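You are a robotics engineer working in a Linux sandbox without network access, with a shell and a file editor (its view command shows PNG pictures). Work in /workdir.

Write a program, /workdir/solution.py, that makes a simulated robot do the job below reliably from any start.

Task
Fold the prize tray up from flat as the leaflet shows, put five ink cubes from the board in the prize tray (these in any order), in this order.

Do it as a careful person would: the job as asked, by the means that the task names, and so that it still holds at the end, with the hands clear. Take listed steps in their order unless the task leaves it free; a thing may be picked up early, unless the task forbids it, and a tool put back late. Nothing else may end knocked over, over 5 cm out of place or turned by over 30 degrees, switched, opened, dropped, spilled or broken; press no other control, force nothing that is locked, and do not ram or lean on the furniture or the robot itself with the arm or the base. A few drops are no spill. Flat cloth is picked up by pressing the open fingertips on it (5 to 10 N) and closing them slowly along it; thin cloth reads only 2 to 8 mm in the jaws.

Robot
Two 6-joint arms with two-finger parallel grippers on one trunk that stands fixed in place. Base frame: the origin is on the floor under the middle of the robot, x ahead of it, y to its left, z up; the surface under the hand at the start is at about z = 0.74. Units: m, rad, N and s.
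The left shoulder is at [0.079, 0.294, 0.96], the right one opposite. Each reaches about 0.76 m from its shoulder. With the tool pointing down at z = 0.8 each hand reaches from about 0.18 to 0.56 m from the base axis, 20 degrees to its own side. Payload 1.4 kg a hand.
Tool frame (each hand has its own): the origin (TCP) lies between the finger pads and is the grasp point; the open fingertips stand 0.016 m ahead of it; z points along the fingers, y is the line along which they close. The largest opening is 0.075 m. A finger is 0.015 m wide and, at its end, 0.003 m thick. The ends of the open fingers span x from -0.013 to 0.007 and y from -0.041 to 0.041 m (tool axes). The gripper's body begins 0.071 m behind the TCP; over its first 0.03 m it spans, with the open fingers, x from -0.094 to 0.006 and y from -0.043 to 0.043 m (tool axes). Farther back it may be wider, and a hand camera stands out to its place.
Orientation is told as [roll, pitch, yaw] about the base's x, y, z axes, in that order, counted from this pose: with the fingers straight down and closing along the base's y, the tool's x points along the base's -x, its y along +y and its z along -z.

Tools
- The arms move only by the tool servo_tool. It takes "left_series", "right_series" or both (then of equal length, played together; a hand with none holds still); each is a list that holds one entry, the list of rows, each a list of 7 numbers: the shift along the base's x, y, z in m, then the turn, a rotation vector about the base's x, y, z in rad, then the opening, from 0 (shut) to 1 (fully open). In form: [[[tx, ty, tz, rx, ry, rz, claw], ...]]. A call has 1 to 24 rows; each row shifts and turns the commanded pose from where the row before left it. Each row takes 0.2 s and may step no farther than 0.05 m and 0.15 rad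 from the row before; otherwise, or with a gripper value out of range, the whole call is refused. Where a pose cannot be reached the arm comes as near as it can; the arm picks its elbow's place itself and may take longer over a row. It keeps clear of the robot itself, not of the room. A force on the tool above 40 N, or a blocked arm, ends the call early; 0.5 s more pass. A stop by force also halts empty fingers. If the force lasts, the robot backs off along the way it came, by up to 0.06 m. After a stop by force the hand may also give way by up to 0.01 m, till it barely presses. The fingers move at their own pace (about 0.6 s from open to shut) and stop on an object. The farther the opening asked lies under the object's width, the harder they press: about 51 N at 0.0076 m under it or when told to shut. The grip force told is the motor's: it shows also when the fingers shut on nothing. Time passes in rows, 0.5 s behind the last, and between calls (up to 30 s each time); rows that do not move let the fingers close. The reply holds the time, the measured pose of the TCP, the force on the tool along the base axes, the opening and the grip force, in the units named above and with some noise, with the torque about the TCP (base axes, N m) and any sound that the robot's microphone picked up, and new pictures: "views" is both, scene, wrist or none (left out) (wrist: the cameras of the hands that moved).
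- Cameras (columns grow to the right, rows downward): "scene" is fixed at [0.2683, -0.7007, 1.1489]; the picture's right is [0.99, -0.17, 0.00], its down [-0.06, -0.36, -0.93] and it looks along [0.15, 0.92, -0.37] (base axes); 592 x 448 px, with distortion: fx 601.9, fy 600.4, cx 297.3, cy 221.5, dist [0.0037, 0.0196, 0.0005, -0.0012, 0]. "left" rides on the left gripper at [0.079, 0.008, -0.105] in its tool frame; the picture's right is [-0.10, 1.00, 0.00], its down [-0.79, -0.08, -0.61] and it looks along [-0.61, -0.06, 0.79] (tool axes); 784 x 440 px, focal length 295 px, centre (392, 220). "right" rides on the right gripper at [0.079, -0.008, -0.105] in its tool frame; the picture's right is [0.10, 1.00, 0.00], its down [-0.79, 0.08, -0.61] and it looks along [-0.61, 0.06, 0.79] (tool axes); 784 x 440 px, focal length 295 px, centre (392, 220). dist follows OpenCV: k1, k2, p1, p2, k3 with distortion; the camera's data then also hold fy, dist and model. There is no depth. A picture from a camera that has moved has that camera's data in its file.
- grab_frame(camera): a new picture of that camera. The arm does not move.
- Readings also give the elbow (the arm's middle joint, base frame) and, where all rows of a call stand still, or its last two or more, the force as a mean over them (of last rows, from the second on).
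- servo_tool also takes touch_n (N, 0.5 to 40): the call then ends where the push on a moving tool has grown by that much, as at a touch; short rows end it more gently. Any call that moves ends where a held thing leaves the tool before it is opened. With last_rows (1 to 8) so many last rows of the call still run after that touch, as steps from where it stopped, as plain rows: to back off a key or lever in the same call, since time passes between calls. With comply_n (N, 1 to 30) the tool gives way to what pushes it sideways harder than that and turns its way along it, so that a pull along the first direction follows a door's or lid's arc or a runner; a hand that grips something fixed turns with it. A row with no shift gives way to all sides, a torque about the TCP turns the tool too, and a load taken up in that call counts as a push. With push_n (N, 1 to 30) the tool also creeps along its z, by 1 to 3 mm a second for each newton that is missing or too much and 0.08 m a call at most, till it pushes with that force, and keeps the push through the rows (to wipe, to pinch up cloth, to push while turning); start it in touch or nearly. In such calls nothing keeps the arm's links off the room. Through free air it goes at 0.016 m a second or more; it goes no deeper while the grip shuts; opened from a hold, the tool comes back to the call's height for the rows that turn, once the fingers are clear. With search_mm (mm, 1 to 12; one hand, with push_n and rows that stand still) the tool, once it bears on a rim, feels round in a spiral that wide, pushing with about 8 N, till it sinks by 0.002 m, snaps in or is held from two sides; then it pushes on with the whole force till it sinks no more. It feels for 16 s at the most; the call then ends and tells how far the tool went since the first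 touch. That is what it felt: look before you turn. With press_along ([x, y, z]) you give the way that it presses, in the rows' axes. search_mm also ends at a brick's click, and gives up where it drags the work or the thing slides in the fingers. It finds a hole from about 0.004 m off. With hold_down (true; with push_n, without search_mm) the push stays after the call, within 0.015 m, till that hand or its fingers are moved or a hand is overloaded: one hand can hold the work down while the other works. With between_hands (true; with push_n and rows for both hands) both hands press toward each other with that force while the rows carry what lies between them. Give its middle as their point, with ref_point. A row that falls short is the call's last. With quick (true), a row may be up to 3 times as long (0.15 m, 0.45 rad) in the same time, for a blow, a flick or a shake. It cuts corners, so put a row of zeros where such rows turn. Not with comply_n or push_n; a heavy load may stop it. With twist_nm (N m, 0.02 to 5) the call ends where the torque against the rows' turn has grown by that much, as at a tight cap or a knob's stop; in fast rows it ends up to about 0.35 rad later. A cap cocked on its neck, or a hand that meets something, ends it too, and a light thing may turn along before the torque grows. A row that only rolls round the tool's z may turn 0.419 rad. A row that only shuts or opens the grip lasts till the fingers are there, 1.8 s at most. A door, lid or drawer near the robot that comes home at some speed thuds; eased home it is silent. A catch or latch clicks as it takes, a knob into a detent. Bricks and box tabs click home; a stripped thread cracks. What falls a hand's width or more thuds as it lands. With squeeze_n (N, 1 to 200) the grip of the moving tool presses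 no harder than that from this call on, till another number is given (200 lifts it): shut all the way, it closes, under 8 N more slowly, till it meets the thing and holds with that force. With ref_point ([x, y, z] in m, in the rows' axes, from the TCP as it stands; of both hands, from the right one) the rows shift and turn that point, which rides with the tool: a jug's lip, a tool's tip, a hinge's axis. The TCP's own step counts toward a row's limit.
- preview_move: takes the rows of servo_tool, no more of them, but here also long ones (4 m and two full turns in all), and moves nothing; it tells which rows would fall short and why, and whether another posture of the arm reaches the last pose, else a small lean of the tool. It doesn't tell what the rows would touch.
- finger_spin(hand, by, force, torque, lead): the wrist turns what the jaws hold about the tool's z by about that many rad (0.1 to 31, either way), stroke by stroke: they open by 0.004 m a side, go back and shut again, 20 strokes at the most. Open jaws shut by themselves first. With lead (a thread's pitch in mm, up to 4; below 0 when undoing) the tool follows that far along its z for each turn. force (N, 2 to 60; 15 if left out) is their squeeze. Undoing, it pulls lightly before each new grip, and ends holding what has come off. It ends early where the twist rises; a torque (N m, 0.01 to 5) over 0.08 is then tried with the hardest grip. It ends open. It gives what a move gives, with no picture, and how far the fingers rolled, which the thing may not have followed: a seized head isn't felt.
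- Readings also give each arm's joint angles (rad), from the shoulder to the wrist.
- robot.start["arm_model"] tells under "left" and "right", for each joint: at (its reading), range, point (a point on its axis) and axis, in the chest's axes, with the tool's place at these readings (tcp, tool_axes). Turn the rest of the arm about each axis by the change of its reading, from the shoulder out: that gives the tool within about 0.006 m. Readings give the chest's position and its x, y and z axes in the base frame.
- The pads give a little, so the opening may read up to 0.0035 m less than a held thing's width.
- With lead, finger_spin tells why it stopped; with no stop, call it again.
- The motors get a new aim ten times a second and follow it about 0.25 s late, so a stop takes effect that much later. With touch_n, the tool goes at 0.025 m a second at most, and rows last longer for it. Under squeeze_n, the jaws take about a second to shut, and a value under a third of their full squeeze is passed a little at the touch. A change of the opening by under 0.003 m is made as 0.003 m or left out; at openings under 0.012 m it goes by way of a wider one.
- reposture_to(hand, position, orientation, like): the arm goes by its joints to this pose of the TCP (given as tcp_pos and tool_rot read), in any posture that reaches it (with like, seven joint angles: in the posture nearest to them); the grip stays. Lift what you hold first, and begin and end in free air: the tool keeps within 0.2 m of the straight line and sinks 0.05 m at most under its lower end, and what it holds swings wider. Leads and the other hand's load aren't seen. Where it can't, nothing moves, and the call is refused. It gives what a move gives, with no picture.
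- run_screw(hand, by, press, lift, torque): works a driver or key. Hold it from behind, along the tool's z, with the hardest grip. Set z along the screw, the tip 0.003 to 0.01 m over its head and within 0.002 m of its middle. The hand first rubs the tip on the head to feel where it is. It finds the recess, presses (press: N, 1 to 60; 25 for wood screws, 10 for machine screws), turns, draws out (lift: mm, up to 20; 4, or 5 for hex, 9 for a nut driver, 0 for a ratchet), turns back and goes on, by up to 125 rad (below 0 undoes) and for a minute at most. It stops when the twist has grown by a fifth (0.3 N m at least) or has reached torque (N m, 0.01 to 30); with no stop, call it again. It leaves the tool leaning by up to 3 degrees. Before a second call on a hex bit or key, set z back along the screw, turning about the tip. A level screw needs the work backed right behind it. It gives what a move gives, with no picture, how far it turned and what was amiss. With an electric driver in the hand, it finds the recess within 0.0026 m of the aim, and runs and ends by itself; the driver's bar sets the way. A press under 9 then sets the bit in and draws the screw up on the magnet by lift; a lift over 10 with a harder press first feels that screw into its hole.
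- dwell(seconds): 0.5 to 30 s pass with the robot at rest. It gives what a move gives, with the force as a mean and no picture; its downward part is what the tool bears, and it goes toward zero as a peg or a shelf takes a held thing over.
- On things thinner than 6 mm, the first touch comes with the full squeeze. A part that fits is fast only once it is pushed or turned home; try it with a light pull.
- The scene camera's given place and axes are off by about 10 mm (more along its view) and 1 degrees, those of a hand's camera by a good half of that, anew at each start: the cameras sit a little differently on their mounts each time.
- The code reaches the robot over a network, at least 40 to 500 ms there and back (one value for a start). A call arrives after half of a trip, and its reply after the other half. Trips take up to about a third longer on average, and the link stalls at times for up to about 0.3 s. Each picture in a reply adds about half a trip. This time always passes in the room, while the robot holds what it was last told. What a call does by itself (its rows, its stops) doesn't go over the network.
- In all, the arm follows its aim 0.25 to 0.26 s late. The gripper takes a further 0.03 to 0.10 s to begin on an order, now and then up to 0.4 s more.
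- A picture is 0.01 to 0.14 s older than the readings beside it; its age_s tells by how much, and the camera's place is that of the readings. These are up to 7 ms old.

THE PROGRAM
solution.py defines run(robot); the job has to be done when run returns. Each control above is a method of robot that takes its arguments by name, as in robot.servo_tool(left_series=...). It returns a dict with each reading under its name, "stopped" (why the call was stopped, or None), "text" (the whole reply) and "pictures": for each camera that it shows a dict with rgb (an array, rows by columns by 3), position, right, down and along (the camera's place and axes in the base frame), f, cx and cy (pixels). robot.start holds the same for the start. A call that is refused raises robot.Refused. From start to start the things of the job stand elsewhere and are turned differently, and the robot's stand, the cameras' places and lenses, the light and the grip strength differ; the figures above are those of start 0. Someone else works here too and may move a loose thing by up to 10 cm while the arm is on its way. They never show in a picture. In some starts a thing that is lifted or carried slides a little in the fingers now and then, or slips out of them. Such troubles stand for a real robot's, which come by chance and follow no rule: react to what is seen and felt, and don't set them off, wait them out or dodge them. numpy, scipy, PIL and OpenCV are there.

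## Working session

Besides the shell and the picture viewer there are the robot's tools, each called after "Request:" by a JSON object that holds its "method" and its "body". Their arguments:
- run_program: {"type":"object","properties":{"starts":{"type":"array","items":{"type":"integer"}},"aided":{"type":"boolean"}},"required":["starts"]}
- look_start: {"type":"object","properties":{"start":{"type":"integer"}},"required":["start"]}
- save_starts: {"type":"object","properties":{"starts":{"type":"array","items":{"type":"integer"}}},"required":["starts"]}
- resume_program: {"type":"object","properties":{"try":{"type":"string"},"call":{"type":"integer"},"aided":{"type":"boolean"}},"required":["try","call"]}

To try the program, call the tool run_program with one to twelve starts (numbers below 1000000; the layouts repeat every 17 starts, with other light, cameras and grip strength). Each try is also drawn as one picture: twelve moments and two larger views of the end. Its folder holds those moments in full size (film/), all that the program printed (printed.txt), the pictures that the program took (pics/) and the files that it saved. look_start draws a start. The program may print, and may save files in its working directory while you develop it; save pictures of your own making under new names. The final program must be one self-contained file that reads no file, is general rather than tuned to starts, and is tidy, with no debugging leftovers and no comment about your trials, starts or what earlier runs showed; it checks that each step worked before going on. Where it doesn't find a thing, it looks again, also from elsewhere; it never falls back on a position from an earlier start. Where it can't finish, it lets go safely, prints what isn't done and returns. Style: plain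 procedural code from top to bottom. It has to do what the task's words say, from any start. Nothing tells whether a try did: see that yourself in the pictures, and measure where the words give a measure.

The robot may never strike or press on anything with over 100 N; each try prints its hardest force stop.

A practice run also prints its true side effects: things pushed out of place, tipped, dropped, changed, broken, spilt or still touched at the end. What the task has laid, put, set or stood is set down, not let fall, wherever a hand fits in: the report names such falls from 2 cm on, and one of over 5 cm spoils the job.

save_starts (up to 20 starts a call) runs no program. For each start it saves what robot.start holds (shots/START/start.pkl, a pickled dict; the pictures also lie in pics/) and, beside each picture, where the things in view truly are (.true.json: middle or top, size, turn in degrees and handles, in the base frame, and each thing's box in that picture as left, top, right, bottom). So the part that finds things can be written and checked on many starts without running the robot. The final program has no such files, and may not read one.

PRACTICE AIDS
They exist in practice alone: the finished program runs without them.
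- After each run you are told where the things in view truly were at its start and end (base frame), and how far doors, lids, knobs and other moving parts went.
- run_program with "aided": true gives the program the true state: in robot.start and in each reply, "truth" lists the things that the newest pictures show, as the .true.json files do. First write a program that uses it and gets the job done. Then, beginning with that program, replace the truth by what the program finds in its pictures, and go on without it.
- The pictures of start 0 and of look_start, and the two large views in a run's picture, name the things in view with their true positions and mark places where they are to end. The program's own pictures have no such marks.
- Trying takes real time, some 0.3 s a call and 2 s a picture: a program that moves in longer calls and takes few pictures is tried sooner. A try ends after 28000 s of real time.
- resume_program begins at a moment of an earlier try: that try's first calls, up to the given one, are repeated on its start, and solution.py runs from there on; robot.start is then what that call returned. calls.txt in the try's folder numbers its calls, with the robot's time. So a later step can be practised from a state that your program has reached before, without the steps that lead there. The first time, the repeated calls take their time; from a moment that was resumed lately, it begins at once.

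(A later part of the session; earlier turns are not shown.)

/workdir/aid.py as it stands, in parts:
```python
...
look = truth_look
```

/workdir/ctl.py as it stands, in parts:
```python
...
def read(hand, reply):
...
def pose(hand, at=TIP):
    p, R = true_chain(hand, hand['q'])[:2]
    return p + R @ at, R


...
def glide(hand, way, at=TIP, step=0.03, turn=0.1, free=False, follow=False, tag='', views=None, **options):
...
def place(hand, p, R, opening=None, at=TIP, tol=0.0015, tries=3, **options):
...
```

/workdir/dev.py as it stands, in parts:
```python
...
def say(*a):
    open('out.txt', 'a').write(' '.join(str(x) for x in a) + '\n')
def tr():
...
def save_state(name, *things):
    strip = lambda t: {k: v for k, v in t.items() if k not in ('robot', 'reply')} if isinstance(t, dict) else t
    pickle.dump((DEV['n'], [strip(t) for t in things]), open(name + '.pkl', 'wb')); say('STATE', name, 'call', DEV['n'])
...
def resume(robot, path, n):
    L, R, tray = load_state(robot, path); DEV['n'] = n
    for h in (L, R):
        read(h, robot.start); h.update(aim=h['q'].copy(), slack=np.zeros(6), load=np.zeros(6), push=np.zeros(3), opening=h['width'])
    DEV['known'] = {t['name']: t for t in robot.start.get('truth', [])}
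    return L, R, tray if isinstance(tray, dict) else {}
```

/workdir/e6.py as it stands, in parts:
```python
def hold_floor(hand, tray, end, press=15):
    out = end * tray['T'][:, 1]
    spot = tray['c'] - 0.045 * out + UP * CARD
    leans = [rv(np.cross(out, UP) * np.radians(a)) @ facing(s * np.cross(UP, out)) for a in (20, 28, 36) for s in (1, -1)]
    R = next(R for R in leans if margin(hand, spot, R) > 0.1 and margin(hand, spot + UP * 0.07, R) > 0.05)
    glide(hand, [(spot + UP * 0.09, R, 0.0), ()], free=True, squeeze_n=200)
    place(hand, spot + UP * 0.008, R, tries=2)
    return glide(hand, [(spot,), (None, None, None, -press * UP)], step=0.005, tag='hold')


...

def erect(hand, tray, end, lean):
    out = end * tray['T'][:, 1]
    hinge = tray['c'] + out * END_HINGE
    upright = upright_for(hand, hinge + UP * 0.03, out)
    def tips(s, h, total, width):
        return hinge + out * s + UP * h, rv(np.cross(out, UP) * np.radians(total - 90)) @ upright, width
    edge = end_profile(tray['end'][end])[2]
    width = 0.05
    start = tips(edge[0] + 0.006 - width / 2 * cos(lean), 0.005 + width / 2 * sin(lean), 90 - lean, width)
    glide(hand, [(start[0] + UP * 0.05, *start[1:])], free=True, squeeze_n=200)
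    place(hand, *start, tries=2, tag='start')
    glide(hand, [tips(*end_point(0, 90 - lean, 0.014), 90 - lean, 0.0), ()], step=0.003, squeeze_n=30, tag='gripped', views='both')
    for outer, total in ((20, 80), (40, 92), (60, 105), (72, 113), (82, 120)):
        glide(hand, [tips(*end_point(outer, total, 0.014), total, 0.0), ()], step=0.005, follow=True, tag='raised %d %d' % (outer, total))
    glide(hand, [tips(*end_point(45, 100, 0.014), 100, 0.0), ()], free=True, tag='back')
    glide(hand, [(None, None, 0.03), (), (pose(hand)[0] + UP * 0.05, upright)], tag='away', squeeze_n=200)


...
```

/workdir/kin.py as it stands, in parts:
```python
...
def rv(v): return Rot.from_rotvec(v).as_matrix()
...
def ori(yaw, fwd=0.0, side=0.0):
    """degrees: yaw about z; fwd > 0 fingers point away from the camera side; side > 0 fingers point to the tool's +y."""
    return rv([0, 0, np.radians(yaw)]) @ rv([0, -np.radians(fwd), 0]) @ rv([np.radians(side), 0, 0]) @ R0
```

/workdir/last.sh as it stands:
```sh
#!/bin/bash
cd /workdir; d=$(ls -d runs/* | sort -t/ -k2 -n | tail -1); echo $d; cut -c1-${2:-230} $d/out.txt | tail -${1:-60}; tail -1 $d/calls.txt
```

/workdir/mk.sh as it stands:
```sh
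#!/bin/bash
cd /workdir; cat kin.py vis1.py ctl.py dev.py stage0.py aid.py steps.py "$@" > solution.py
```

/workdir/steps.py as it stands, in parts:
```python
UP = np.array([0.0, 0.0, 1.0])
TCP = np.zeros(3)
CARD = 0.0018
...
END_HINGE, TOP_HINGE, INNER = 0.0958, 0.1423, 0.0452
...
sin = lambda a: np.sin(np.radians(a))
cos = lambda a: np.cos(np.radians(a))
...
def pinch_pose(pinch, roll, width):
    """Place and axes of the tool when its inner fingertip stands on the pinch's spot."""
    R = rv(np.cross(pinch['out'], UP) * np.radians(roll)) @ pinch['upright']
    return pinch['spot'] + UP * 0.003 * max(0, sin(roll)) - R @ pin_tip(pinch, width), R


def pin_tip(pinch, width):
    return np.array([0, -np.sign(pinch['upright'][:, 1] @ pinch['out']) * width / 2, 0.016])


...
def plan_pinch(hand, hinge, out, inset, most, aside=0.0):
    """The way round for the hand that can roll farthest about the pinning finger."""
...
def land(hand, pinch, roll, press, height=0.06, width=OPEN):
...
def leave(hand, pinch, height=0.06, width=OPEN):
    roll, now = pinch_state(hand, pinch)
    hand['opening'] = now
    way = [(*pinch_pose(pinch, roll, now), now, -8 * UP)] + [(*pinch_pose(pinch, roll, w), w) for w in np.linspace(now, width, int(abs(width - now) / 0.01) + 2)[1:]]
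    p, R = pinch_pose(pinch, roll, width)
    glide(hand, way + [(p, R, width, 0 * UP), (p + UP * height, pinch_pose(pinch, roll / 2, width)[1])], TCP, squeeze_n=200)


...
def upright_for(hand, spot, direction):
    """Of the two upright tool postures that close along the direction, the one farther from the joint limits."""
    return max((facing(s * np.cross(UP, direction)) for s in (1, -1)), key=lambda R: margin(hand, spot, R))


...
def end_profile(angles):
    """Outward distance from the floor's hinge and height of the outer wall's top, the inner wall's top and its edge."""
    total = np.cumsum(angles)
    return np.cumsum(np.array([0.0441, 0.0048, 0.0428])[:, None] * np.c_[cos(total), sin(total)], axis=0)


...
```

Request:
{"method": "resume_program", "body": {"try": "037_start3", "call": 414, "aided": true}}

```text
start 3: the program ran to its end; ended at 712 s after 28 calls; force stops 0; side effects: none; picture: runs/039_start3/film.png
truly, at the start (base frame, m): prize tray middle [0.371, 0.154, 0.741], turned 85.0 degrees; ink cube middle [0.402, -0.154, 0.76], turned 73.0 degrees; prize tray inside top [0.367, 0.154, 0.742], turned 85.0 degrees; ink cube middle [0.308, -0.213, 0.76], turned 74.0 degrees; ink cube middle [0.324, -0.137, 0.76], turned 80.0 degrees; ink cube middle [0.238, -0.158, 0.76], turned 82.0 degrees; ink cube middle [0.386, -0.23, 0.76], turned 81.0 degrees; prize tray left back ear middle [0.276, 0.041, 0.741], turned to 0.0 degrees (shut 90.0, open 0.0); board middle [0.316, -0.175, 0.745], turned 78.0 degrees; prize tray left outer wall middle [0.36, 0.036, 0.741], turned to 0.0 degrees (shut 90.0, open 0.0); prize tray left wall top middle [0.358, 0.012, 0.741], turned to 0.0 degrees (shut 90.0, open 0.0); prize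 tray left inner wall middle [0.356, -0.012, 0.741], turned to 0.0 degrees (shut 90.0, open 0.0); prize tray back wall middle [0.286, 0.162, 0.741], turned to 0.0 degrees (shut 90.0, open 0.0); leaf-stamped t-shirt middle [0.398, -0.406, 0.77], its own corners (two of the hem, then the upper outer ends) [[0.417, -0.358, 0.742], [0.412, -0.423, 0.741], [0.415, -0.49, 0.741], [0.359, -0.344, 0.741]], the middle of its top edge [0.387, -0.459, 0.767], 21% lying open; prize tray left front ear middle [0.443, 0.026, 0.741], turned to 0.0 degrees (shut 90.0, open 0.0); prize tray front wall middle [0.456, 0.146, 0.741], turned to 0.0 degrees (shut 90.0, open 0.0)
truly, at the end (base frame, m): prize tray middle [0.294, 0.09, 0.741], turned 88.0 degrees; ink cube middle [0.404, -0.155, 0.76], turned 73.0 degrees; prize tray inside top [0.29, 0.09, 0.742], turned 88.0 degrees; ink cube middle [0.309, -0.214, 0.76], turned 74.0 degrees; ink cube middle [0.326, -0.139, 0.76], turned 80.0 degrees; ink cube middle [0.24, -0.16, 0.76], turned 82.0 degrees; ink cube middle [0.388, -0.231, 0.76], turned 81.0 degrees; prize tray right inner wall middle [0.297, 0.193, 0.788], turned to 74.5 degrees (shut 90.0, open 0.0); prize tray left outer wall middle [0.29, -0.028, 0.741], turned to 0.0 degrees (shut 90.0, open 0.0); prize tray right wall top middle [0.298, 0.213, 0.778], turned to 32.1 degrees (shut 90.0, open 0.0); prize tray back wall middle [0.227, 0.092, 0.763], turned to 83.2 degrees (shut 90.0, open 0.0); prize tray front wall middle [0.36, 0.088, 0.763], turned to 81.9 degrees (shut 90.0, open 0.0); prize tray right back ear middle [0.258, 0.188, 0.765], turned to 82.6 degrees (shut 90.0, open 0.0); prize tray right outer wall middle [0.297, 0.199, 0.758], turned to 52.1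 degrees (shut 90.0, open 0.0); prize tray right front ear middle [0.336, 0.186, 0.765], turned to 81.6 degrees (shut 90.0, open 0.0); prize tray left wall top middle [0.289, -0.052, 0.741], turned to -0.0 degrees (shut 90.0, open 0.0)
truly, parts that move: prize tray left back ear turns from 90 (shut) to 0 (open) degrees: 0 at the start, -0.8 to 0 on the way, -0.6 at the end; prize tray left outer wall turns from 90 (shut) to 0 (open) degrees: 0 at the start, -11.7 to 2.1 on the way, 0 at the end; prize tray left wall top turns from 90 (shut) to 0 (open) degrees: 0 at the start, -3.6 to 0.2 on the way, -0 at the end; prize tray left inner wall turns from 90 (shut) to 0 (open) degrees: 0 at the start, 0 to 0 on the way, -0 at the end; prize tray back wall turns from 90 (shut) to 0 (open) degrees: 0 at the start, 0 to 83.7 on the way, 83.2 at the end; prize tray left front ear turns from 90 (shut) to 0 (open) degrees: 0 at the start, -2.3 to 0 on the way, -2.3 at the end; prize tray front wall turns from 90 (shut) to 0 (open) degrees: 0 at the start, 0 to 83.7 on the way, 81.9 at the end; prize tray right inner wall turns from 90 (shut) to 0 (open) degrees: 37.9 at the start, 37.9 to 127.2 on the way, 74.5 at the end
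```

```bash
cd /workdir && ./last.sh 200 170
```

```text
runs/039_start3
415 up l at 2,90,25 e 2,-1,-5 F 1,-0,-0 w14.4 stopped in row 2 (left hand): the held thing left the tool; the comman | 290,83,88 bw:83 fw:83 rbe:90 rfe:90 riw:123 row:90 
417 shut 15 0 l at 2,96,25 e 2,3,-3 F 2,-3,2 w5.7  | 290,83,88 bw:83 fw:83 rbe:90 rfe:90 riw:126 row:91 rwt:53 
418 15 l at 2,96,24 e 2,3,2 F 1,-3,17 w5.7  | 290,84,88 bw:83 fw:83 rbe:90 rfe:90 riw:125 row:90 rwt:55 
419 24 l at 1,96,11 e 1,3,-5 F 3,-1,20 w6.0  | 290,84,88 bw:84 fw:84 rbe:90 rfe:90 riw:122 row:90 rwt:57 
.796, 0.684, 0.0, 1.927, 0.232, 1.295, 0.88]
right_elbow: [0.1908, -0.1659, 1.165]
left joints allow a turn about the tool's z of: [2.443, -1.745]
chest position: [0.0, -0.0002, 0.9599]
chest axes: [[1.0, 0.0, 0.0002], [0.0, 1.0, 0.0001], [-0.0002, -0.0001, 1.0]]
stops so far: 5, the hardest at 40 N
421 up l at -4,94,30 e -4,3,0 F 0,2,-3 w14.1  | 289,89,88 t2 bw:84 fw:83 rbe:90 rfe:90 riw:118 row:89 rwt:42 
423 shut 30 0 l at -3,97,27 e -3,5,-1 F -0,0,3 w5.4  | 289,87,88 bw:84 fw:83 rbe:90 rfe:90 riw:127 row:91 rwt:52 
424 15 l at -3,97,26 e -3,5,4 F 1,-0,16 w5.4  | 288,86,88 bw:84 fw:83 rbe:90 rfe:90 riw:127 row:91 rwt:53 
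425 24 l at -5,98,24 e -5,5,8 F -1,0,29 w5.4  | 288,86,88 bw:84 fw:84 rbe:90 rfe:90 riw:126 row:91 rwt:54 

427 up l at -0,90,24 e -0,-1,-6 F -0,1,0 w12.3  | 290,80,87 bw:84 fw:83 rbe:90 rfe:90 riw:125 row:90 rwt:47 
429 shut 15 10 l at 0,92,24 e 0,-1,-4 F -1,0,8 w8.1  | 290,79,87 bw:84 fw:83 rbe:90 rfe:90 riw:126 row:91 rwt:53 
430 15 l at -0,91,23 e -0,-2,1 F -2,1,20 w8.1  | 290,79,87 bw:84 fw:84 rbe:90 rfe:90 riw:126 row:91 rwt:54 
431 24 l at -3,92,21 e -3,-1,5 F -0,1,30 w8.1  | 290,79,87 bw:84 fw:84 rbe:90 rfe:90 riw:125 row:91 rwt:54 

433 up l at 0,91,17 e 0,-0,-13 F 3,-2,0 w14.1  | 291,83,87 bw:84 fw:83 rbe:90 rfe:90 riw:118 row:90 rwt:46 
434  l at -1,100,16 e -1,7,-14 F 1,-3,1 w6.0 stopped in row 2 (left hand): the held thing left the tool; the comman | 292,89,89 t5 bw:84 fw:84 low:-12 lwt:-3 rbe:90 rfe:9
435 shut 20 -12 l at -1,102,17 e -1,9,-11 F 3,-2,-4 w6.6  | 293,91,88 t5 bw:84 fw:84 low:-11 lwt:-4 rbe:90 rfe:90 riw:125 row:90 rwt:54 
436 15 l at -1,102,16 e -1,10,-6 F -0,0,15 w6.6  | 293,91,88 t5 bw:84 fw:84 low:-12 lwt:-4 rbe:90 rfe:90 riw:124 row:90 rwt:55 
437 24 l at -2,103,10 e -2,11,-6 F 3,-2,24 w7.2  | 293,91,88 t5 bw:84 fw:84 low:-11 lwt:-4 rbe:90 rfe:90 riw:122 row:90 rwt:57 

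440 away l at -3,89,104 e 1,-8,7 F 0,1,-2 w29.7  | 294,90,88 bw:83 fw:82 rbe:83 rfe:82 riw:75 row:52 rwt:32 
294,90,88 bw:83 fw:82 rbe:83 rfe:82 riw:74 row:52 rwt:32 
442 711.4 s grab_frame
```

```bash
cd /workdir
python3 - <<'E'
s=open('e6.py').read()
a=s.index("def exp")
s=s[:a]+'''def crease_top(hand, tray, end, lean):
    out = end * tray['T'][:, 1]
    hinge = tray['c'] + out * END_HINGE
    upright = upright_for(hand, hinge + UP * 0.03, out)
    hinge = hinge + upright[:, 0] * 0.008
    pinch = dict(out=out, upright=upright, spot=hinge + out * 0.032 + UP * CARD)
    def outer_tip(s, h, lean, width):
        R = rv(np.cross(UP, out) * np.radians(lean)) @ upright
        return hinge + out * s + UP * h - R @ (pin_tip(pinch, width) * [1, -1, 1]), R, width
    edge = end_profile(tray['end'][end])[2]
    start = outer_tip(edge[0] + 0.006, 0.006, lean, 0.05)
    glide(hand, [(start[0] + UP * 0.05, *start[1:])], TCP, free=True, squeeze_n=200)
    place(hand, *start, TCP, tries=2, tag='start')
    glide(hand, [outer_tip(0.057, 0.006, lean, 0.014), ()], TCP, step=0.003, tag='closed')
    glide(hand, [outer_tip(0.052, 0.006, 0, 0.02), ()], TCP, step=0.003, tag='upright')
    place(hand, *outer_tip(0.052, 0.005, 0, 0.02), TCP, tries=1, tag='upright')
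    glide(hand, [pinch_pose(pinch, 1, 0.02), (None, None, None, -22 * UP)], TCP, step=0.005, tag='pinned')
    pinch['spot'][:2] = pose(hand, pin_tip(pinch, hand['width']))[0][:2]
    say('pin s', (pinch['spot'] - hinge) @ out)
    w = 0.05 - (pinch['spot'] - hinge) @ out
    hand['opening'] = 0.003
    glide(hand, [pinch_pose(pinch, 1, w), ()], TCP, squeeze_n=17, tag='squeezed', views='both')
    for r, dw in ((8, 0.001), (16, 0.003), (24, 0.005)):
        glide(hand, [pinch_pose(pinch, r, w - dw), ()], TCP, tag='rolled %d' % r)
    glide(hand, [(*pinch_pose(pinch, 24, 0.004), 0.0), ()], TCP, squeeze_n=40, tag='shut', views='both')
    return pinch


def exp(robot):
    L, R, tray = resume(robot, '/workdir/runs/037_start3/erect.pkl', 392)
    look(L, tray); say(tr())
    pinch = crease_top(L, tray, 1, 18)
    leave(L, pinch, width=0.04)
    look(L, tray); say(tr())
'''
open('e6.py','w').write(s)
E
./mk.sh e6.py
```

```text
(no output)
```

Request:
{"method": "resume_program", "body": {"try": "037_start3", "call": 392, "aided": true}}

```text
start 3: the program ran to its end; ended at 658 s after 17 calls; force stops 1, the hardest at 40 N; side effects: prize tray is still touched; picture: runs/040_start3/film.png
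truly, at the start (base frame, m): prize tray middle [0.371, 0.154, 0.741], turned 85.0 degrees; ink cube middle [0.402, -0.154, 0.76], turned 73.0 degrees; prize tray inside top [0.367, 0.154, 0.742], turned 85.0 degrees; ink cube middle [0.308, -0.213, 0.76], turned 74.0 degrees; ink cube middle [0.324, -0.137, 0.76], turned 80.0 degrees; ink cube middle [0.238, -0.158, 0.76], turned 82.0 degrees; ink cube middle [0.386, -0.23, 0.76], turned 81.0 degrees; prize tray left back ear middle [0.276, 0.041, 0.741], turned to 0.0 degrees (shut 90.0, open 0.0); board middle [0.316, -0.175, 0.745], turned 78.0 degrees; prize tray left outer wall middle [0.36, 0.036, 0.741], turned to 0.0 degrees (shut 90.0, open 0.0); prize tray left wall top middle [0.358, 0.012, 0.741], turned to 0.0 degrees (shut 90.0, open 0.0); prize tray left inner wall middle [0.356, -0.012, 0.741], turned to 0.0 degrees (shut 90.0, open 0.0); prize tray back wall middle [0.286, 0.162, 0.741], turned to 0.0 degrees (shut 90.0, open 0.0); leaf-stamped t-shirt middle [0.398, -0.406, 0.77], its own corners (two of the hem, then the upper outer ends) [[0.417, -0.358, 0.742], [0.412, -0.423, 0.741], [0.415, -0.49, 0.741], [0.359, -0.344, 0.741]], the middle of its top edge [0.387, -0.459, 0.767], 21% lying open; prize tray left front ear middle [0.443, 0.026, 0.741], turned to 0.0 degrees (shut 90.0, open 0.0); prize tray front wall middle [0.456, 0.146, 0.741], turned to 0.0 degrees (shut 90.0, open 0.0)
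truly, at the end (base frame, m): prize tray middle [0.287, 0.082, 0.741], turned 89.0 degrees; ink cube middle [0.401, -0.154, 0.76], turned 75.0 degrees; prize tray inside top [0.283, 0.082, 0.742], turned 89.0 degrees; ink cube middle [0.308, -0.216, 0.76], turned 75.0 degrees; ink cube middle [0.323, -0.14, 0.76], turned 82.0 degrees; ink cube middle [0.237, -0.164, 0.76], turned 83.0 degrees; prize tray right inner wall middle [0.29, 0.238, 0.759], turned to 57.2 degrees (shut 90.0, open 0.0); prize tray left outer wall middle [0.285, -0.036, 0.741], turned to 0.0 degrees (shut 90.0, open 0.0); prize tray right back ear middle [0.25, 0.18, 0.765], turned to 81.2 degrees (shut 90.0, open 0.0); prize tray back wall middle [0.221, 0.083, 0.763], turned to 83.1 degrees (shut 90.0, open 0.0); prize tray front wall middle [0.354, 0.08, 0.763], turned to 82.0 degrees (shut 90.0, open 0.0); prize tray right wall top middle [0.29, 0.224, 0.741], turned to 0.7 degrees (shut 90.0, open 0.0); prize tray right outer wall middle [0.289, 0.2, 0.741], turned to -0.0 degrees (shut 90.0, open 0.0); prize tray right front ear middle [0.328, 0.18, 0.765], turned to 78.9 degrees (shut 90.0, open 0.0); prize tray left wall top middle [0.284, -0.061, 0.741], turned to -0.0 degrees (shut 90.0, open 0.0); prize tray left back ear middle [0.218, -0.038, 0.761], turned to -0.8 degrees (shut 90.0, open 0.0)
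truly, parts that move: prize tray left back ear turns from 90 (shut) to 0 (open) degrees: 0 at the start, -0.8 to 0 on the way, -0.8 at the end; prize tray left outer wall turns from 90 (shut) to 0 (open) degrees: 0 at the start, 0 to 0.1 on the way, 0 at the end; prize tray left wall top turns from 90 (shut) to 0 (open) degrees: 0 at the start, -0.1 to 0 on the way, -0 at the end; prize tray left inner wall turns from 90 (shut) to 0 (open) degrees: 0 at the start, 0 to 0 on the way, -0 at the end; prize tray back wall turns from 90 (shut) to 0 (open) degrees: 0 at the start, 0 to 83.2 on the way, 83.1 at the end; prize tray left front ear turns from 90 (shut) to 0 (open) degrees: 0 at the start, -2.3 to 0 on the way, -2.3 at the end; prize tray front wall turns from 90 (shut) to 0 (open) degrees: 0 at the start, 0 to 82 on the way, 82 at the end; prize tray right inner wall turns from 90 (shut) to 0 (open) degrees: 37.7 at the start, 37.7 to 104.5 on the way, 57.2 at the end
```

```bash
cd /workdir && ./last.sh 200 170
```

```text
runs/040_start3
287,82,89 bw:83 fw:82 rfe:79 riw:38 
396 start l at -7,167,30 e 1,2,1 F -2,-0,3 w49.8  | 287,82,89 bw:83 fw:82 rbe:81 rfe:79 riw:38 
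397 start l at -10,165,29 e -2,-1,-0 F -2,0,2 w49.8  | 287,82,89 bw:83 fw:82 rbe:81 rfe:79 riw:38 
398 closed l at -10,154,24 e -2,3,1 F 1,3,4 w14.1  | 288,82,89 bw:83 fw:82 rbe:81 rfe:79 riw:54 rwt:3 
399 upright l at -12,144,24 e -4,6,2 F -4,3,3 w20.7  | 288,82,89 bw:83 fw:82 rbe:81 rfe:79 riw:68 rwt:5 
400 upright l at -12,143,24 e -4,5,3 F -4,3,7 w20.7  | 288,82,89 bw:83 fw:82 rbe:81 rfe:79 riw:71 
401 pinned l at -13,149,20 e -5,11,2 F 2,1,0 w20.1 stopped in row 8 (left hand): the force on the tool passed its limit a | 287,82,89 bw:83 fw:82 rbe:81 rfe:79 riw:65 rwt
pin s 0.04436425854121689
402 squeezed l at -13,142,19 e 0,-0,1 F 5,-0,0 w3.9  | 287,82,89 bw:83 fw:82 rbe:81 rfe:79 riw:80 rwt:7 
403 rolled 8 l at -14,140,19 e -0,-0,1 F -2,3,2 w3.9  | 287,82,89 bw:83 fw:82 rbe:81 rfe:79 riw:85 rwt:9 
404 rolled 16 l at -14,138,19 e -0,0,1 F -2,2,2 w3.9  | 287,82,89 bw:83 fw:82 rbe:81 rfe:79 riw:93 rwt:10 
405 rolled 24 l at -15,135,19 e -1,1,1 F -4,4,2 w3.0  | 287,82,89 bw:83 fw:82 rbe:81 rfe:79 riw:102 rwt:9 
406 shut l at -14,135,19 e -1,-0,0 F 3,-1,-1 w1.2  | 287,82,89 bw:83 fw:82 rbe:81 rfe:79 riw:104 rwt:10 
287,82,89 bw:83 fw:82 rbe:81 rfe:79 riw:57 
409 658.3 s grab_frame
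```

```bash
cd /workdir && python3 - <<'E'
s=open('e6.py').read()
a=s.index("def crease_top")
s=s[:a]+'''def crease_top(hand, tray, end):
    out = end * tray['T'][:, 1]
    hinge = tray['c'] + out * END_HINGE
    pinch = plan_pinch(hand, hinge, out, -0.028, 28, 0.008)
    land(hand, pinch, 1, 18, width=0.055)
    w = 0.0505 - (pinch['spot'] - hinge) @ out
    say('pin s', (pinch['spot'] - hinge) @ out)
    glide(hand, [(*pinch_pose(pinch, 1, k), k) for k in np.linspace(0.055, w + 0.004, 5)[1:]] + [()], TCP, squeeze_n=16, tag='near')
    hand['opening'] = 0.003
    glide(hand, [pinch_pose(pinch, 1, w), ()], TCP, tag='squeezed', views='both')
    for r, dw in ((7, 0.001), (14, 0.002), (20, 0.004), (27, 0.005)):
        glide(hand, [pinch_pose(pinch, r, w - dw), ()], TCP, tag='rolled %d' % r)
    glide(hand, [(*pinch_pose(pinch, 27, 0.004), 0.0), ()], TCP, squeeze_n=40, tag='shut', views='both')
    return pinch


def exp(robot):
    L, R, tray = resume(robot, '/workdir/runs/037_start3/erect.pkl', 409)
    look(L, tray); say(tr())
    pinch = crease_top(L, tray, 1)
    leave(L, pinch, width=0.04)
    look(L, tray); say(tr())
    save_state('top', L, R, tray)
'''
open('e6.py','w').write(s)
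E
./mk.sh e6.py
```

```text
(no output)
```

Request:
{"method": "resume_program", "body": {"try": "040_start3", "call": 409, "aided": true}}

```text
start 3: the program ran to its end; ended at 677 s after 16 calls; force stops 1, the hardest at 40 N; side effects: prize tray is still touched; prize tray right roll is still touched; prize tray right inner is still touched; prize tray right front ear is still touched; picture: runs/041_start3/film.png
truly, at the start (base frame, m): prize tray middle [0.371, 0.154, 0.741], turned 85.0 degrees; ink cube middle [0.402, -0.154, 0.76], turned 73.0 degrees; prize tray inside top [0.367, 0.154, 0.742], turned 85.0 degrees; ink cube middle [0.308, -0.213, 0.76], turned 74.0 degrees; ink cube middle [0.324, -0.137, 0.76], turned 80.0 degrees; ink cube middle [0.238, -0.158, 0.76], turned 82.0 degrees; ink cube middle [0.386, -0.23, 0.76], turned 81.0 degrees; prize tray left back ear middle [0.276, 0.041, 0.741], turned to 0.0 degrees (shut 90.0, open 0.0); board middle [0.316, -0.175, 0.745], turned 78.0 degrees; prize tray left outer wall middle [0.36, 0.036, 0.741], turned to 0.0 degrees (shut 90.0, open 0.0); prize tray left wall top middle [0.358, 0.012, 0.741], turned to 0.0 degrees (shut 90.0, open 0.0); prize tray left inner wall middle [0.356, -0.012, 0.741], turned to 0.0 degrees (shut 90.0, open 0.0); prize tray back wall middle [0.286, 0.162, 0.741], turned to 0.0 degrees (shut 90.0, open 0.0); leaf-stamped t-shirt middle [0.398, -0.406, 0.77], its own corners (two of the hem, then the upper outer ends) [[0.417, -0.358, 0.742], [0.412, -0.423, 0.741], [0.415, -0.49, 0.741], [0.359, -0.344, 0.741]], the middle of its top edge [0.387, -0.459, 0.767], 21% lying open; prize tray left front ear middle [0.443, 0.026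, 0.741], turned to 0.0 degrees (shut 90.0, open 0.0); prize tray front wall middle [0.456, 0.146, 0.741], turned to 0.0 degrees (shut 90.0, open 0.0)
truly, at the end (base frame, m): prize tray middle [0.287, 0.081, 0.741], turned 89.0 degrees; ink cube middle [0.401, -0.154, 0.76], turned 75.0 degrees; prize tray inside top [0.283, 0.081, 0.742], turned 89.0 degrees; ink cube middle [0.308, -0.216, 0.76], turned 76.0 degrees; ink cube middle [0.323, -0.14, 0.76], turned 82.0 degrees; ink cube middle [0.237, -0.164, 0.76], turned 83.0 degrees; prize tray right inner wall middle [0.289, 0.214, 0.762], turned to 86.9 degrees (shut 90.0, open 0.0); prize tray right wall top middle [0.29, 0.223, 0.742], turned to 34.7 degrees (shut 90.0, open 0.0); prize tray right outer wall middle [0.289, 0.199, 0.741], turned to -0.2 degrees (shut 90.0, open 0.0); prize tray right back ear middle [0.25, 0.18, 0.765], turned to 81.1 degrees (shut 90.0, open 0.0); prize tray right front ear middle [0.327, 0.173, 0.765], turned to 92.6 degrees (shut 90.0, open 0.0); prize tray left outer wall middle [0.285, -0.037, 0.741], turned to 0.1 degrees (shut 90.0, open 0.0); prize tray back wall middle [0.221, 0.083, 0.763], turned to 83.1 degrees (shut 90.0, open 0.0); prize tray front wall middle [0.353, 0.08, 0.763], turned to 82.6 degrees (shut 90.0, open 0.0); prize tray left wall top middle [0.284, -0.061, 0.741], turned to -0.1 degrees (shut 90.0, open 0.0); prize tray left back ear middle [0.218, -0.038, 0.761], turned to -0.8 degrees (shut 90.0, open 0.0)
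truly, parts that move: prize tray left back ear turns from 90 (shut) to 0 (open) degrees: 0 at the start, -0.8 to 0 on the way, -0.8 at the end; prize tray left outer wall turns from 90 (shut) to 0 (open) degrees: 0 at the start, 0 to 0.1 on the way, 0.1 at the end; prize tray left wall top turns from 90 (shut) to 0 (open) degrees: 0 at the start, -0.1 to 0 on the way, -0.1 at the end; prize tray left inner wall turns from 90 (shut) to 0 (open) degrees: 0 at the start, 0 to 0 on the way, -0 at the end; prize tray back wall turns from 90 (shut) to 0 (open) degrees: 0 at the start, 0 to 83.2 on the way, 83.1 at the end; prize tray left front ear turns from 90 (shut) to 0 (open) degrees: 0 at the start, -2.3 to 0 on the way, -2.3 at the end; prize tray front wall turns from 90 (shut) to 0 (open) degrees: 0 at the start, 0 to 82.6 on the way, 82.6 at the end; prize tray right inner wall turns from 90 (shut) to 0 (open) degrees: 37.7 at the start, 37.7 to 104.5 on the way, 86.9 at the end
```

```bash
cd /workdir && ./last.sh 200 170
```

```text
runs/041_start3
287,82,89 bw:83 fw:82 rbe:81 rfe:79 riw:57 
pin s 0.02831919197468919
416 near l at -9,138,18 e -0,1,-0 F -1,3,18 w28.5  | 287,82,89 bw:83 fw:82 rbe:81 rfe:79 riw:73 rwt:5 
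417 squeezed l at -9,134,18 e 0,-1,0 F -1,2,17 w19.8  | 287,82,89 bw:83 fw:82 rbe:81 rfe:79 riw:86 rwt:7 
418 rolled 7 l at -9,131,19 e 0,-1,-0 F -1,2,14 w18.6  | 287,82,89 bw:83 fw:82 rbe:81 rfe:79 riw:85 rwt:27 
419 rolled 14 l at -9,130,20 e -0,-0,-1 F 0,2,15 w14.1  | 287,82,89 bw:83 fw:82 rbe:81 rfe:79 riw:63 rwt:53 
420 rolled 20 l at -9,134,18 e -1,6,-3 F -0,2,12 w2.1  | 287,81,89 bw:83 fw:82 rbe:81 rfe:79 riw:86 rwt:28 
421 rolled 27 l at -10,131,17 e -1,7,-4 F 1,4,10 w2.1  | 287,81,89 bw:83 fw:82 rbe:81 rfe:87 riw:87 rwt:33 
422 shut l at -10,130,17 e -1,12,-2 F 0,6,11 w1.2  | 287,81,89 bw:83 fw:83 rbe:81 rfe:91 riw:87 rwt:34 
423  l at -10,130,17 e -1,-4,-70 F 0,5,11 w1.2  left hand out of reach, approached as far as the arm can: row 1 (row 1: the arm would meet the other arm; short by 0.004 m
287,81,89 bw:83 fw:83 rbe:81 rfe:93 riw:87 rwt:35 
STATE top call 425
425 676.5 s grab_frame
```

```bash
cd /workdir && python3 - <<'E'
s=open('e6.py').read()
s=s.replace("land(hand, pinch, 1, 18, width=0.055)","land(hand, pinch, 1, 25, width=0.055)")
s=s.replace("((7, 0.001), (14, 0.002), (20, 0.004), (27, 0.005))","((9, 0.004), (16, 0.008), (22, 0.01), (28, 0.011))")
s=s.replace("    glide(hand, [(*pinch_pose(pinch, 27, 0.004), 0.0), ()], TCP, squeeze_n=40, tag='shut', views='both')\n","")
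s=s.replace("    pinch = crease_top(L, tray, 1)\n","    glide(R, [(pose(R)[0] + UP * 0.07,), ([0.3, -0.15, 0.9],)], free=True)\n    pinch = crease_top(L, tray, 1)\n")
open('e6.py','w').write(s)
E
./mk.sh e6.py
```

```text
(no output)
```

Request:
{"method": "resume_program", "body": {"try": "040_start3", "call": 409, "aided": true}}

```text
start 3: the program ran to its end; ended at 682 s after 16 calls; force stops 0; side effects: none; picture: runs/042_start3/film.png
truly, at the start (base frame, m): prize tray middle [0.371, 0.154, 0.741], turned 85.0 degrees; ink cube middle [0.402, -0.154, 0.76], turned 73.0 degrees; prize tray inside top [0.367, 0.154, 0.742], turned 85.0 degrees; ink cube middle [0.308, -0.213, 0.76], turned 74.0 degrees; ink cube middle [0.324, -0.137, 0.76], turned 80.0 degrees; ink cube middle [0.238, -0.158, 0.76], turned 82.0 degrees; ink cube middle [0.386, -0.23, 0.76], turned 81.0 degrees; prize tray left back ear middle [0.276, 0.041, 0.741], turned to 0.0 degrees (shut 90.0, open 0.0); board middle [0.316, -0.175, 0.745], turned 78.0 degrees; prize tray left outer wall middle [0.36, 0.036, 0.741], turned to 0.0 degrees (shut 90.0, open 0.0); prize tray left wall top middle [0.358, 0.012, 0.741], turned to 0.0 degrees (shut 90.0, open 0.0); prize tray left inner wall middle [0.356, -0.012, 0.741], turned to 0.0 degrees (shut 90.0, open 0.0); prize tray back wall middle [0.286, 0.162, 0.741], turned to 0.0 degrees (shut 90.0, open 0.0); leaf-stamped t-shirt middle [0.398, -0.406, 0.77], its own corners (two of the hem, then the upper outer ends) [[0.417, -0.358, 0.742], [0.412, -0.423, 0.741], [0.415, -0.49, 0.741], [0.359, -0.344, 0.741]], the middle of its top edge [0.387, -0.459, 0.767], 21% lying open; prize tray left front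 ear middle [0.443, 0.026, 0.741], turned to 0.0 degrees (shut 90.0, open 0.0); prize tray front wall middle [0.456, 0.146, 0.741], turned to 0.0 degrees (shut 90.0, open 0.0)
truly, at the end (base frame, m): prize tray middle [0.284, 0.072, 0.741], turned 88.0 degrees; ink cube middle [0.399, -0.156, 0.76], turned 77.0 degrees; prize tray inside top [0.28, 0.072, 0.742], turned 88.0 degrees; ink cube middle [0.309, -0.221, 0.76], turned 78.0 degrees; ink cube middle [0.32, -0.145, 0.76], turned 84.0 degrees; ink cube middle [0.236, -0.171, 0.76], turned 86.0 degrees; ink cube middle [0.389, -0.232, 0.76], turned 85.0 degrees; prize tray right inner wall middle [0.288, 0.212, 0.766], turned to 57.6 degrees (shut 90.0, open 0.0); prize tray right back ear middle [0.248, 0.17, 0.765], turned to 81.3 degrees (shut 90.0, open 0.0); prize tray right wall top middle [0.288, 0.213, 0.743], turned to 41.3 degrees (shut 90.0, open 0.0); prize tray right front ear middle [0.327, 0.169, 0.765], turned to 79.0 degrees (shut 90.0, open 0.0); prize tray right outer wall middle [0.288, 0.19, 0.741], turned to -0.0 degrees (shut 90.0, open 0.0); prize tray back wall middle [0.218, 0.074, 0.763], turned to 83.2 degrees (shut 90.0, open 0.0); board middle [0.315, -0.184, 0.745], turned 83.0 degrees; prize tray front wall middle [0.351, 0.07, 0.763], turned to 82.0 degrees (shut 90.0, open 0.0); prize tray left inner wall middle [0.28, -0.094, 0.741], turned to 0.0 degrees (shut 90.0, open 0.0)
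truly, parts that move: prize tray left back ear turns from 90 (shut) to 0 (open) degrees: 0 at the start, -0.8 to 0 on the way, -0.8 at the end; prize tray left outer wall turns from 90 (shut) to 0 (open) degrees: 0 at the start, 0 to 0 on the way, 0 at the end; prize tray left wall top turns from 90 (shut) to 0 (open) degrees: 0 at the start, 0 to 0 on the way, -0 at the end; prize tray left inner wall turns from 90 (shut) to 0 (open) degrees: 0 at the start, 0 to 0 on the way, 0 at the end; prize tray back wall turns from 90 (shut) to 0 (open) degrees: 0 at the start, 0 to 83.2 on the way, 83.2 at the end; prize tray left front ear turns from 90 (shut) to 0 (open) degrees: 0 at the start, 0 to 0 on the way, 0 at the end; prize tray front wall turns from 90 (shut) to 0 (open) degrees: 0 at the start, 0 to 82.2 on the way, 82 at the end; prize tray right inner wall turns from 90 (shut) to 0 (open) degrees: 57.2 at the start, 42.9 to 86.1 on the way, 57.6 at the end
```

```bash
cd /workdir && ./last.sh 200 170
```

```text
runs/042_start3
287,82,89 bw:83 fw:82 rbe:81 rfe:79 riw:57 
pin s 0.02807449167273626
417 near l at -8,137,19 e 1,0,0 F 2,4,24 w27.6  | 287,82,89 bw:83 fw:82 rbe:81 rfe:79 riw:74 rwt:5 
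418 squeezed l at -8,134,18 e 1,-1,0 F 3,-0,22 w19.8  | 287,82,89 bw:83 fw:82 rbe:81 rfe:79 riw:86 rwt:8 
419 rolled 9 l at -8,129,20 e 1,-1,0 F 3,1,22 w18.3  | 287,82,89 bw:83 fw:82 rbe:81 rfe:79 riw:80 rwt:44 
420 rolled 16 l at -8,126,20 e 1,-1,-0 F 3,-0,20 w13.8  | 287,82,89 bw:83 fw:82 rbe:81 rfe:87 riw:43 rwt:83 
421 rolled 22 l at -10,133,20 e -1,9,-0 F 1,0,0 w4.2 stopped in row 2 (left hand): the held thing left the tool; the comman | 285,81,89 bw:83 fw:82 rbe:81 rfe:79 riw:58 r
422 rolled 28 l at -10,122,19 e -1,0,-1 F -2,3,1 w3.0  | 284,72,88 bw:83 fw:82 rbe:81 rfe:84 riw:63 rwt:55 
284,72,88 bw:83 fw:82 rbe:81 rfe:79 riw:58 rwt:41 
STATE top call 425
425 682.1 s grab_frame
```

```bash
cd /workdir
python3 - <<'E'
s=open('e6.py').read()
a=s.index("def erect"); b=s.index("def crease_top"); c=s.index("def exp")
s=s[:a]+'''def erect(hand, tray, end):
    out = end * tray['T'][:, 1]
    hinge = tray['c'] + out * END_HINGE
    upright = upright_for(hand, hinge + UP * 0.03, out)
    def tips(outer, top, total, width, depth=0.022):
        s, h = np.array([[cos(a), sin(a)] for a in (outer, top, total)]).T @ [0.0441, 0.0048, depth]
        return hinge + out * s + UP * (h + CARD / 2), rv(np.cross(out, UP) * np.radians(total - 90)) @ upright, width
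    outer, top, total = np.cumsum(tray['end'][end])
    start = tips(outer, top, total, 0.03)
    glide(hand, [(start[0] + UP * 0.05, *start[1:])], free=True, squeeze_n=200)
    place(hand, *start, tries=2, tag='start')
    glide(hand, [(None, None, 0.0), ()], squeeze_n=30, tag='gripped')
    for outer, top, total in ((25, 60, 105), (50, 80, 113), (66, 92, 118), (76, 100, 122)):
        glide(hand, [tips(outer, top, total, 0.0), ()], step=0.005, follow=True, tag='raised %d %d' % (outer, total))
    glide(hand, [tips(45, 85, 120, 0.0), ()], free=True, tag='back')
    glide(hand, [(None, None, 0.05), ()], squeeze_n=200)
    glide(hand, [(pose(hand)[0] - pose(hand)[1][:, 2] * 0.03,), (pose(hand)[0] + UP * 0.06, upright)], tag='away')


def tuck(hand, tray, end):
    out = end * tray['T'][:, 1]
    hinge = tray['c'] + out * END_HINGE
    upright = upright_for(hand, hinge + UP * 0.03, out)
    pinch = dict(out=out, upright=upright)
    def finger(s, h, width):
        return hinge + out * s + UP * h - upright @ pin_tip(pinch, width), upright, width
    total = sum(tray['end'][end])
    s, h = end_profile(tray['end'][end])[1] + 0.024 * np.array([cos(total), sin(total)])
    glide(hand, [finger(s + 0.012, 0.09, 0.04)], TCP, free=True)
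    place(hand, *finger(s + 0.008, h + 0.008, 0.04), TCP, tries=2, tag='start')
    for s, h, w in ((4, 58, 40), (-10, 55, 46), (-18, 46, 46), (-19, 36, 40), (-16, 27, 28), (-11, 22, 16), (-8, 18, 9), (-6, 10, 0), (-6, 4, 0)):
        glide(hand, [finger(s / 1000, h / 1000, w / 1000), ()], TCP, step=0.006, follow=True, tag='tuck %d %d' % (s, h), squeeze_n=20)
        tip = pose(hand, pin_tip(pinch, hand['width']))[0] - hinge
        say('    tip %.0f %.0f' % (tip @ out * 1000, tip[2] * 1000), [k for k in hand['reply'] if 'sou' in k or 'mic' in k])
    glide(hand, [(None, None, 0.03), ()], TCP, free=True, squeeze_n=200)
    glide(hand, [(pose(hand, TCP)[0] + UP * 0.07,)], TCP, tag='away')


'''+s[b:c]+'''def exp(robot):
    L, R, tray = resume(robot, '/workdir/runs/042_start3/top.pkl', 425)
    look(L, tray); say(tr())
    glide(L, [(tray['c'] + tray['T'][:, 1] * 0.16 + UP * 0.12, ori(0))], free=True)
    hold_floor(R, tray, 1)
    erect(L, tray, 1)
    look(L, tray); say(tr())
    save_state('erect', L, R, tray)
    if tray['end'][1][0] > 25:
        tuck(L, tray, 1)
        look(L, tray); say(tr())
'''
open('e6.py','w').write(s)
E
./mk.sh e6.py
```

```text
(no output)
```

Request:
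{"method": "resume_program", "body": {"try": "042_start3", "call": 425, "aided": true}}

```text
start 3: the program ran to its end; ended at 727 s after 34 calls; force stops 0; side effects: prize tray is still touched; picture: runs/043_start3/film.png
truly, at the start (base frame, m): prize tray middle [0.371, 0.154, 0.741], turned 85.0 degrees; ink cube middle [0.402, -0.154, 0.76], turned 73.0 degrees; prize tray inside top [0.367, 0.154, 0.742], turned 85.0 degrees; ink cube middle [0.308, -0.213, 0.76], turned 74.0 degrees; ink cube middle [0.324, -0.137, 0.76], turned 80.0 degrees; ink cube middle [0.238, -0.158, 0.76], turned 82.0 degrees; ink cube middle [0.386, -0.23, 0.76], turned 81.0 degrees; prize tray left back ear middle [0.276, 0.041, 0.741], turned to 0.0 degrees (shut 90.0, open 0.0); board middle [0.316, -0.175, 0.745], turned 78.0 degrees; prize tray left outer wall middle [0.36, 0.036, 0.741], turned to 0.0 degrees (shut 90.0, open 0.0); prize tray left wall top middle [0.358, 0.012, 0.741], turned to 0.0 degrees (shut 90.0, open 0.0); prize tray left inner wall middle [0.356, -0.012, 0.741], turned to 0.0 degrees (shut 90.0, open 0.0); prize tray back wall middle [0.286, 0.162, 0.741], turned to 0.0 degrees (shut 90.0, open 0.0); leaf-stamped t-shirt middle [0.398, -0.406, 0.77], its own corners (two of the hem, then the upper outer ends) [[0.417, -0.358, 0.742], [0.412, -0.423, 0.741], [0.415, -0.49, 0.741], [0.359, -0.344, 0.741]], the middle of its top edge [0.387, -0.459, 0.767], 21% lying open; prize tray left front ear middle [0.443, 0.026, 0.741], turned to 0.0 degrees (shut 90.0, open 0.0); prize tray front wall middle [0.456, 0.146, 0.741], turned to 0.0 degrees (shut 90.0, open 0.0)
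truly, at the end (base frame, m): prize tray middle [0.285, 0.072, 0.741], turned 88.0 degrees; ink cube middle [0.399, -0.156, 0.76], turned 77.0 degrees; prize tray inside top [0.281, 0.072, 0.742], turned 88.0 degrees; ink cube middle [0.309, -0.221, 0.76], turned 78.0 degrees; ink cube middle [0.32, -0.145, 0.76], turned 84.0 degrees; ink cube middle [0.236, -0.171, 0.76], turned 86.0 degrees; ink cube middle [0.389, -0.232, 0.76], turned 85.0 degrees; prize tray right back ear middle [0.25, 0.171, 0.765], turned to 81.3 degrees (shut 90.0, open 0.0); prize tray right inner wall middle [0.29, 0.206, 0.773], turned to 57.6 degrees (shut 90.0, open 0.0); prize tray right front ear middle [0.329, 0.169, 0.766], turned to 78.9 degrees (shut 90.0, open 0.0); prize tray left outer wall middle [0.281, -0.046, 0.741], turned to 0.1 degrees (shut 90.0, open 0.0); prize tray right outer wall middle [0.29, 0.189, 0.745], turned to 10.7 degrees (shut 90.0, open 0.0); prize tray back wall middle [0.219, 0.074, 0.763], turned to 82.5 degrees (shut 90.0, open 0.0); prize tray front wall middle [0.352, 0.069, 0.763], turned to 80.8 degrees (shut 90.0, open 0.0); prize tray right wall top middle [0.29, 0.212, 0.751], turned to 41.3 degrees (shut 90.0, open 0.0); prize tray left wall top middle [0.28, -0.07, 0.741], turned to -0.1 degrees (shut 90.0, open 0.0)
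truly, parts that move: prize tray left back ear turns from 90 (shut) to 0 (open) degrees: 0 at the start, -0.8 to 0 on the way, -0.8 at the end; prize tray left outer wall turns from 90 (shut) to 0 (open) degrees: 0 at the start, 0 to 1 on the way, 0.1 at the end; prize tray left wall top turns from 90 (shut) to 0 (open) degrees: 0 at the start, -0.1 to 0 on the way, -0.1 at the end; prize tray left inner wall turns from 90 (shut) to 0 (open) degrees: 0 at the start, 0 to 0 on the way, -0 at the end; prize tray back wall turns from 90 (shut) to 0 (open) degrees: 0 at the start, 0 to 88.8 on the way, 82.5 at the end; prize tray left front ear turns from 90 (shut) to 0 (open) degrees: 0 at the start, -2.3 to 0 on the way, -2.3 at the end; prize tray front wall turns from 90 (shut) to 0 (open) degrees: 0 at the start, 0 to 91.6 on the way, 80.8 at the end; prize tray right inner wall turns from 90 (shut) to 0 (open) degrees: 57.2 at the start, 34.7 to 95.6 on the way, 57.6 at the end
```

```bash
cd /workdir && ./last.sh 200 170
```

```text
runs/043_start3
284,72,88 bw:83 fw:82 rbe:81 rfe:79 riw:58 rwt:41 
431 hold r at -0,-45,2 e -0,-0,-0 F -0,-2,16 w0.0  right hand out of reach, approached as far as the arm can: row 7 (row 7: the arm would meet the robot's body; short by 
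433 start l at -3,141,25 e -3,1,-0 F 0,1,3 w30.3  | 284,72,88 bw:83 fw:82 rbe:81 rfe:79 riw:58 rwt:41 
434 start l at -0,141,26 e -0,1,-0 F -3,0,-1 w30.3  | 284,72,88 bw:83 fw:82 rbe:81 rfe:79 riw:58 rwt:41 
435 gripped l at 2,139,26 e 2,-1,-0 F -1,1,-0 w1.2  | 284,72,88 bw:83 fw:82 rbe:81 rfe:79 riw:58 rwt:40 
436 raised 25 105 l at 1,131,45 e 1,-1,-0 F -2,2,-1 w1.2  | 284,72,88 bw:83 fw:82 rbe:81 rfe:79 riw:44 row:25 rwt:36 
437 raised 50 113 l at 1,117,57 e 1,1,-2 F -2,3,-2 w1.2  | 284,72,88 bw:83 fw:81 rbe:81 rfe:79 riw:36 row:47 rwt:30 
438 raised 66 118 l at 2,110,64 e 2,7,-1 F -3,8,-2 w1.2  | 285,72,88 t1 bw:82 fw:80 rbe:82 rfe:81 riw:35 row:55 rwt:26 
439 raised 76 122 l at 2,110,64 e 2,16,-3 F -2,8,-1 w1.2  left hand out of reach, approached as far as the arm can: row 1 (row 1: the arm would meet the other arm; short 
440 back l at 2,110,64 e 2,-6,8 F -3,8,-3 w1.2  left hand out of reach, approached as far as the arm can: row 1 (row 1: the arm would meet the other arm; short by 0.014 m
442 away l at -1,108,130 e -3,-6,3 F 3,-3,0 w50.4  | 285,72,88 bw:82 fw:80 riw:46 rwt:33 rbe:? rfe:? row:? 
285,72,88 bw:82 fw:80 riw:46 rwt:33 rbe:? rfe:? row:? 
STATE erect call 444
446 start l at -0,159,71 e -0,-0,0 F 1,1,2 w40.5  | 285,72,88 bw:82 fw:80 rbe:81 rfe:79 riw:46 row:27 rwt:33 
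447 tuck 4 58 l at -1,121,74 e -1,1,-0 F -3,2,1 w40.5  | 285,72,88 bw:82 fw:80 rbe:81 rfe:79 riw:58 row:27 rwt:42 
    tip 5 58 []
448 tuck -10 55 l at 1,108,70 e 1,-1,-1 F -2,1,1 w46.5  | 285,72,88 bw:82 fw:80 rbe:81 rfe:79 riw:58 row:27 rwt:42 
    tip -11 54 []
449 tuck -18 46 l at -0,102,62 e -0,2,-0 F -3,2,1 w46.5  | 285,72,88 bw:82 fw:80 rbe:81 rfe:79 riw:58 row:27 rwt:42 
    tip -17 45 []
450 tuck -19 36 l at -1,97,53 e -1,0,1 F 0,2,2 w39.9  | 285,72,88 bw:82 fw:80 rbe:81 rfe:79 riw:69 row:26 rwt:52 
    tip -18 37 []
451 tuck -16 27 l at -2,100,45 e -2,6,2 F 1,2,3 w28.2  | 285,72,88 bw:85 fw:84 rbe:90 rfe:90 riw:79 row:21 rwt:63 
    tip -9 28 []
452 tuck -11 22 l at 0,89,36 e 0,-4,-2 F -3,2,1 w16.5  | 285,72,88 bw:84 fw:82 rbe:96 rfe:96 riw:93 row:21 rwt:71 
    tip -16 20 []
453 tuck -8 18 l at 2,91,34 e 2,-1,0 F 0,-0,1 w9.3  | 285,72,88 bw:84 fw:82 rbe:94 rfe:94 riw:96 row:20 rwt:71 
    tip -9 18 []
454 tuck -6 10 l at 1,89,33 e 1,-1,7 F -2,3,7 w1.5  | 285,72,88 bw:84 fw:82 rbe:92 rfe:92 riw:82 row:18 rwt:57 
    tip -8 17 []
455 tuck -6 4 l at -1,91,22 e -1,1,2 F -0,1,12 w1.8  | 285,72,88 bw:89 fw:92 rbe:90 rfe:90 riw:58 row:20 rwt:42 
    tip -6 6 []
457 away l at 0,83,78 e -0,-3,-10 F -1,0,-3 w29.7  | 285,72,88 bw:82 fw:81 rbe:81 rfe:79 riw:58 row:11 rwt:41 
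285,72,88 bw:82 fw:81 rbe:81 rfe:79 riw:58 row:11 rwt:41 
459 727.0 s grab_frame
```

```bash
cd /workdir && python3 - <<'E'
s=open('e6.py').read()
s=s.replace("tray['c'] - 0.045 * out","tray['c'] - 0.055 * out").replace("(20, 28, 36)","(28, 36, 20)")
s=s.replace("((25, 60, 105), (50, 80, 113), (66, 92, 118), (76, 100, 122))","((30, 62, 102), (55, 80, 105), (70, 90, 108), (80, 95, 110))").replace("tips(45, 85, 120, 0.0)","tips(45, 75, 110, 0.0)")
a=s.index("def tuck"); b=s.index("def crease_top")
s=s[:a]+'''def tuck(hand, tray, end):
    out = end * tray['T'][:, 1]
    hinge = tray['c'] + out * END_HINGE
    upright = upright_for(hand, hinge + UP * 0.03, out)
    pinch = dict(out=out, upright=upright)
    def outer_tip(s, h, lean, width):
        R = rv(np.cross(UP, out) * np.radians(lean)) @ upright
        return hinge + out * s / 1000 + UP * h / 1000 - R @ (pin_tip(pinch, width / 1000) * [1, -1, 1]), R, width / 1000
    glide(hand, [outer_tip(75, 70, 30, 32)], TCP, free=True)
    place(hand, *outer_tip(70, 34, 30, 32), TCP, tries=2, tag='start')
    for k in ((42, 34, 30, 32), (24, 35, 30, 32), (10, 35, 28, 32), (7, 33, 10, 30), (6, 26, 0, 24), (4, 20, 0, 15), (3, 17, 0, 9), (1, 10, 0, 0), (1, 4, 0, 0)):
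        glide(hand, [outer_tip(*k), ()], TCP, step=0.006, follow=True, tag='tuck %d %d' % k[:2], squeeze_n=20)
        tip = pose(hand, pin_tip(pinch, hand['width']) * [1, -1, 1])[0] - hinge
        say('    tip %.0f %.0f' % (tip @ out * 1000, tip[2] * 1000), [k for k in hand['reply'] if 'sou' in k or 'mic' in k])
    glide(hand, [(None, None, 0.03), ()], TCP, free=True, squeeze_n=200)
    glide(hand, [(pose(hand, TCP)[0] + UP * 0.07,)], TCP, tag='away')


'''+s[b:]
open('e6.py','w').write(s)
E
./mk.sh e6.py
```

```text
(no output)
```

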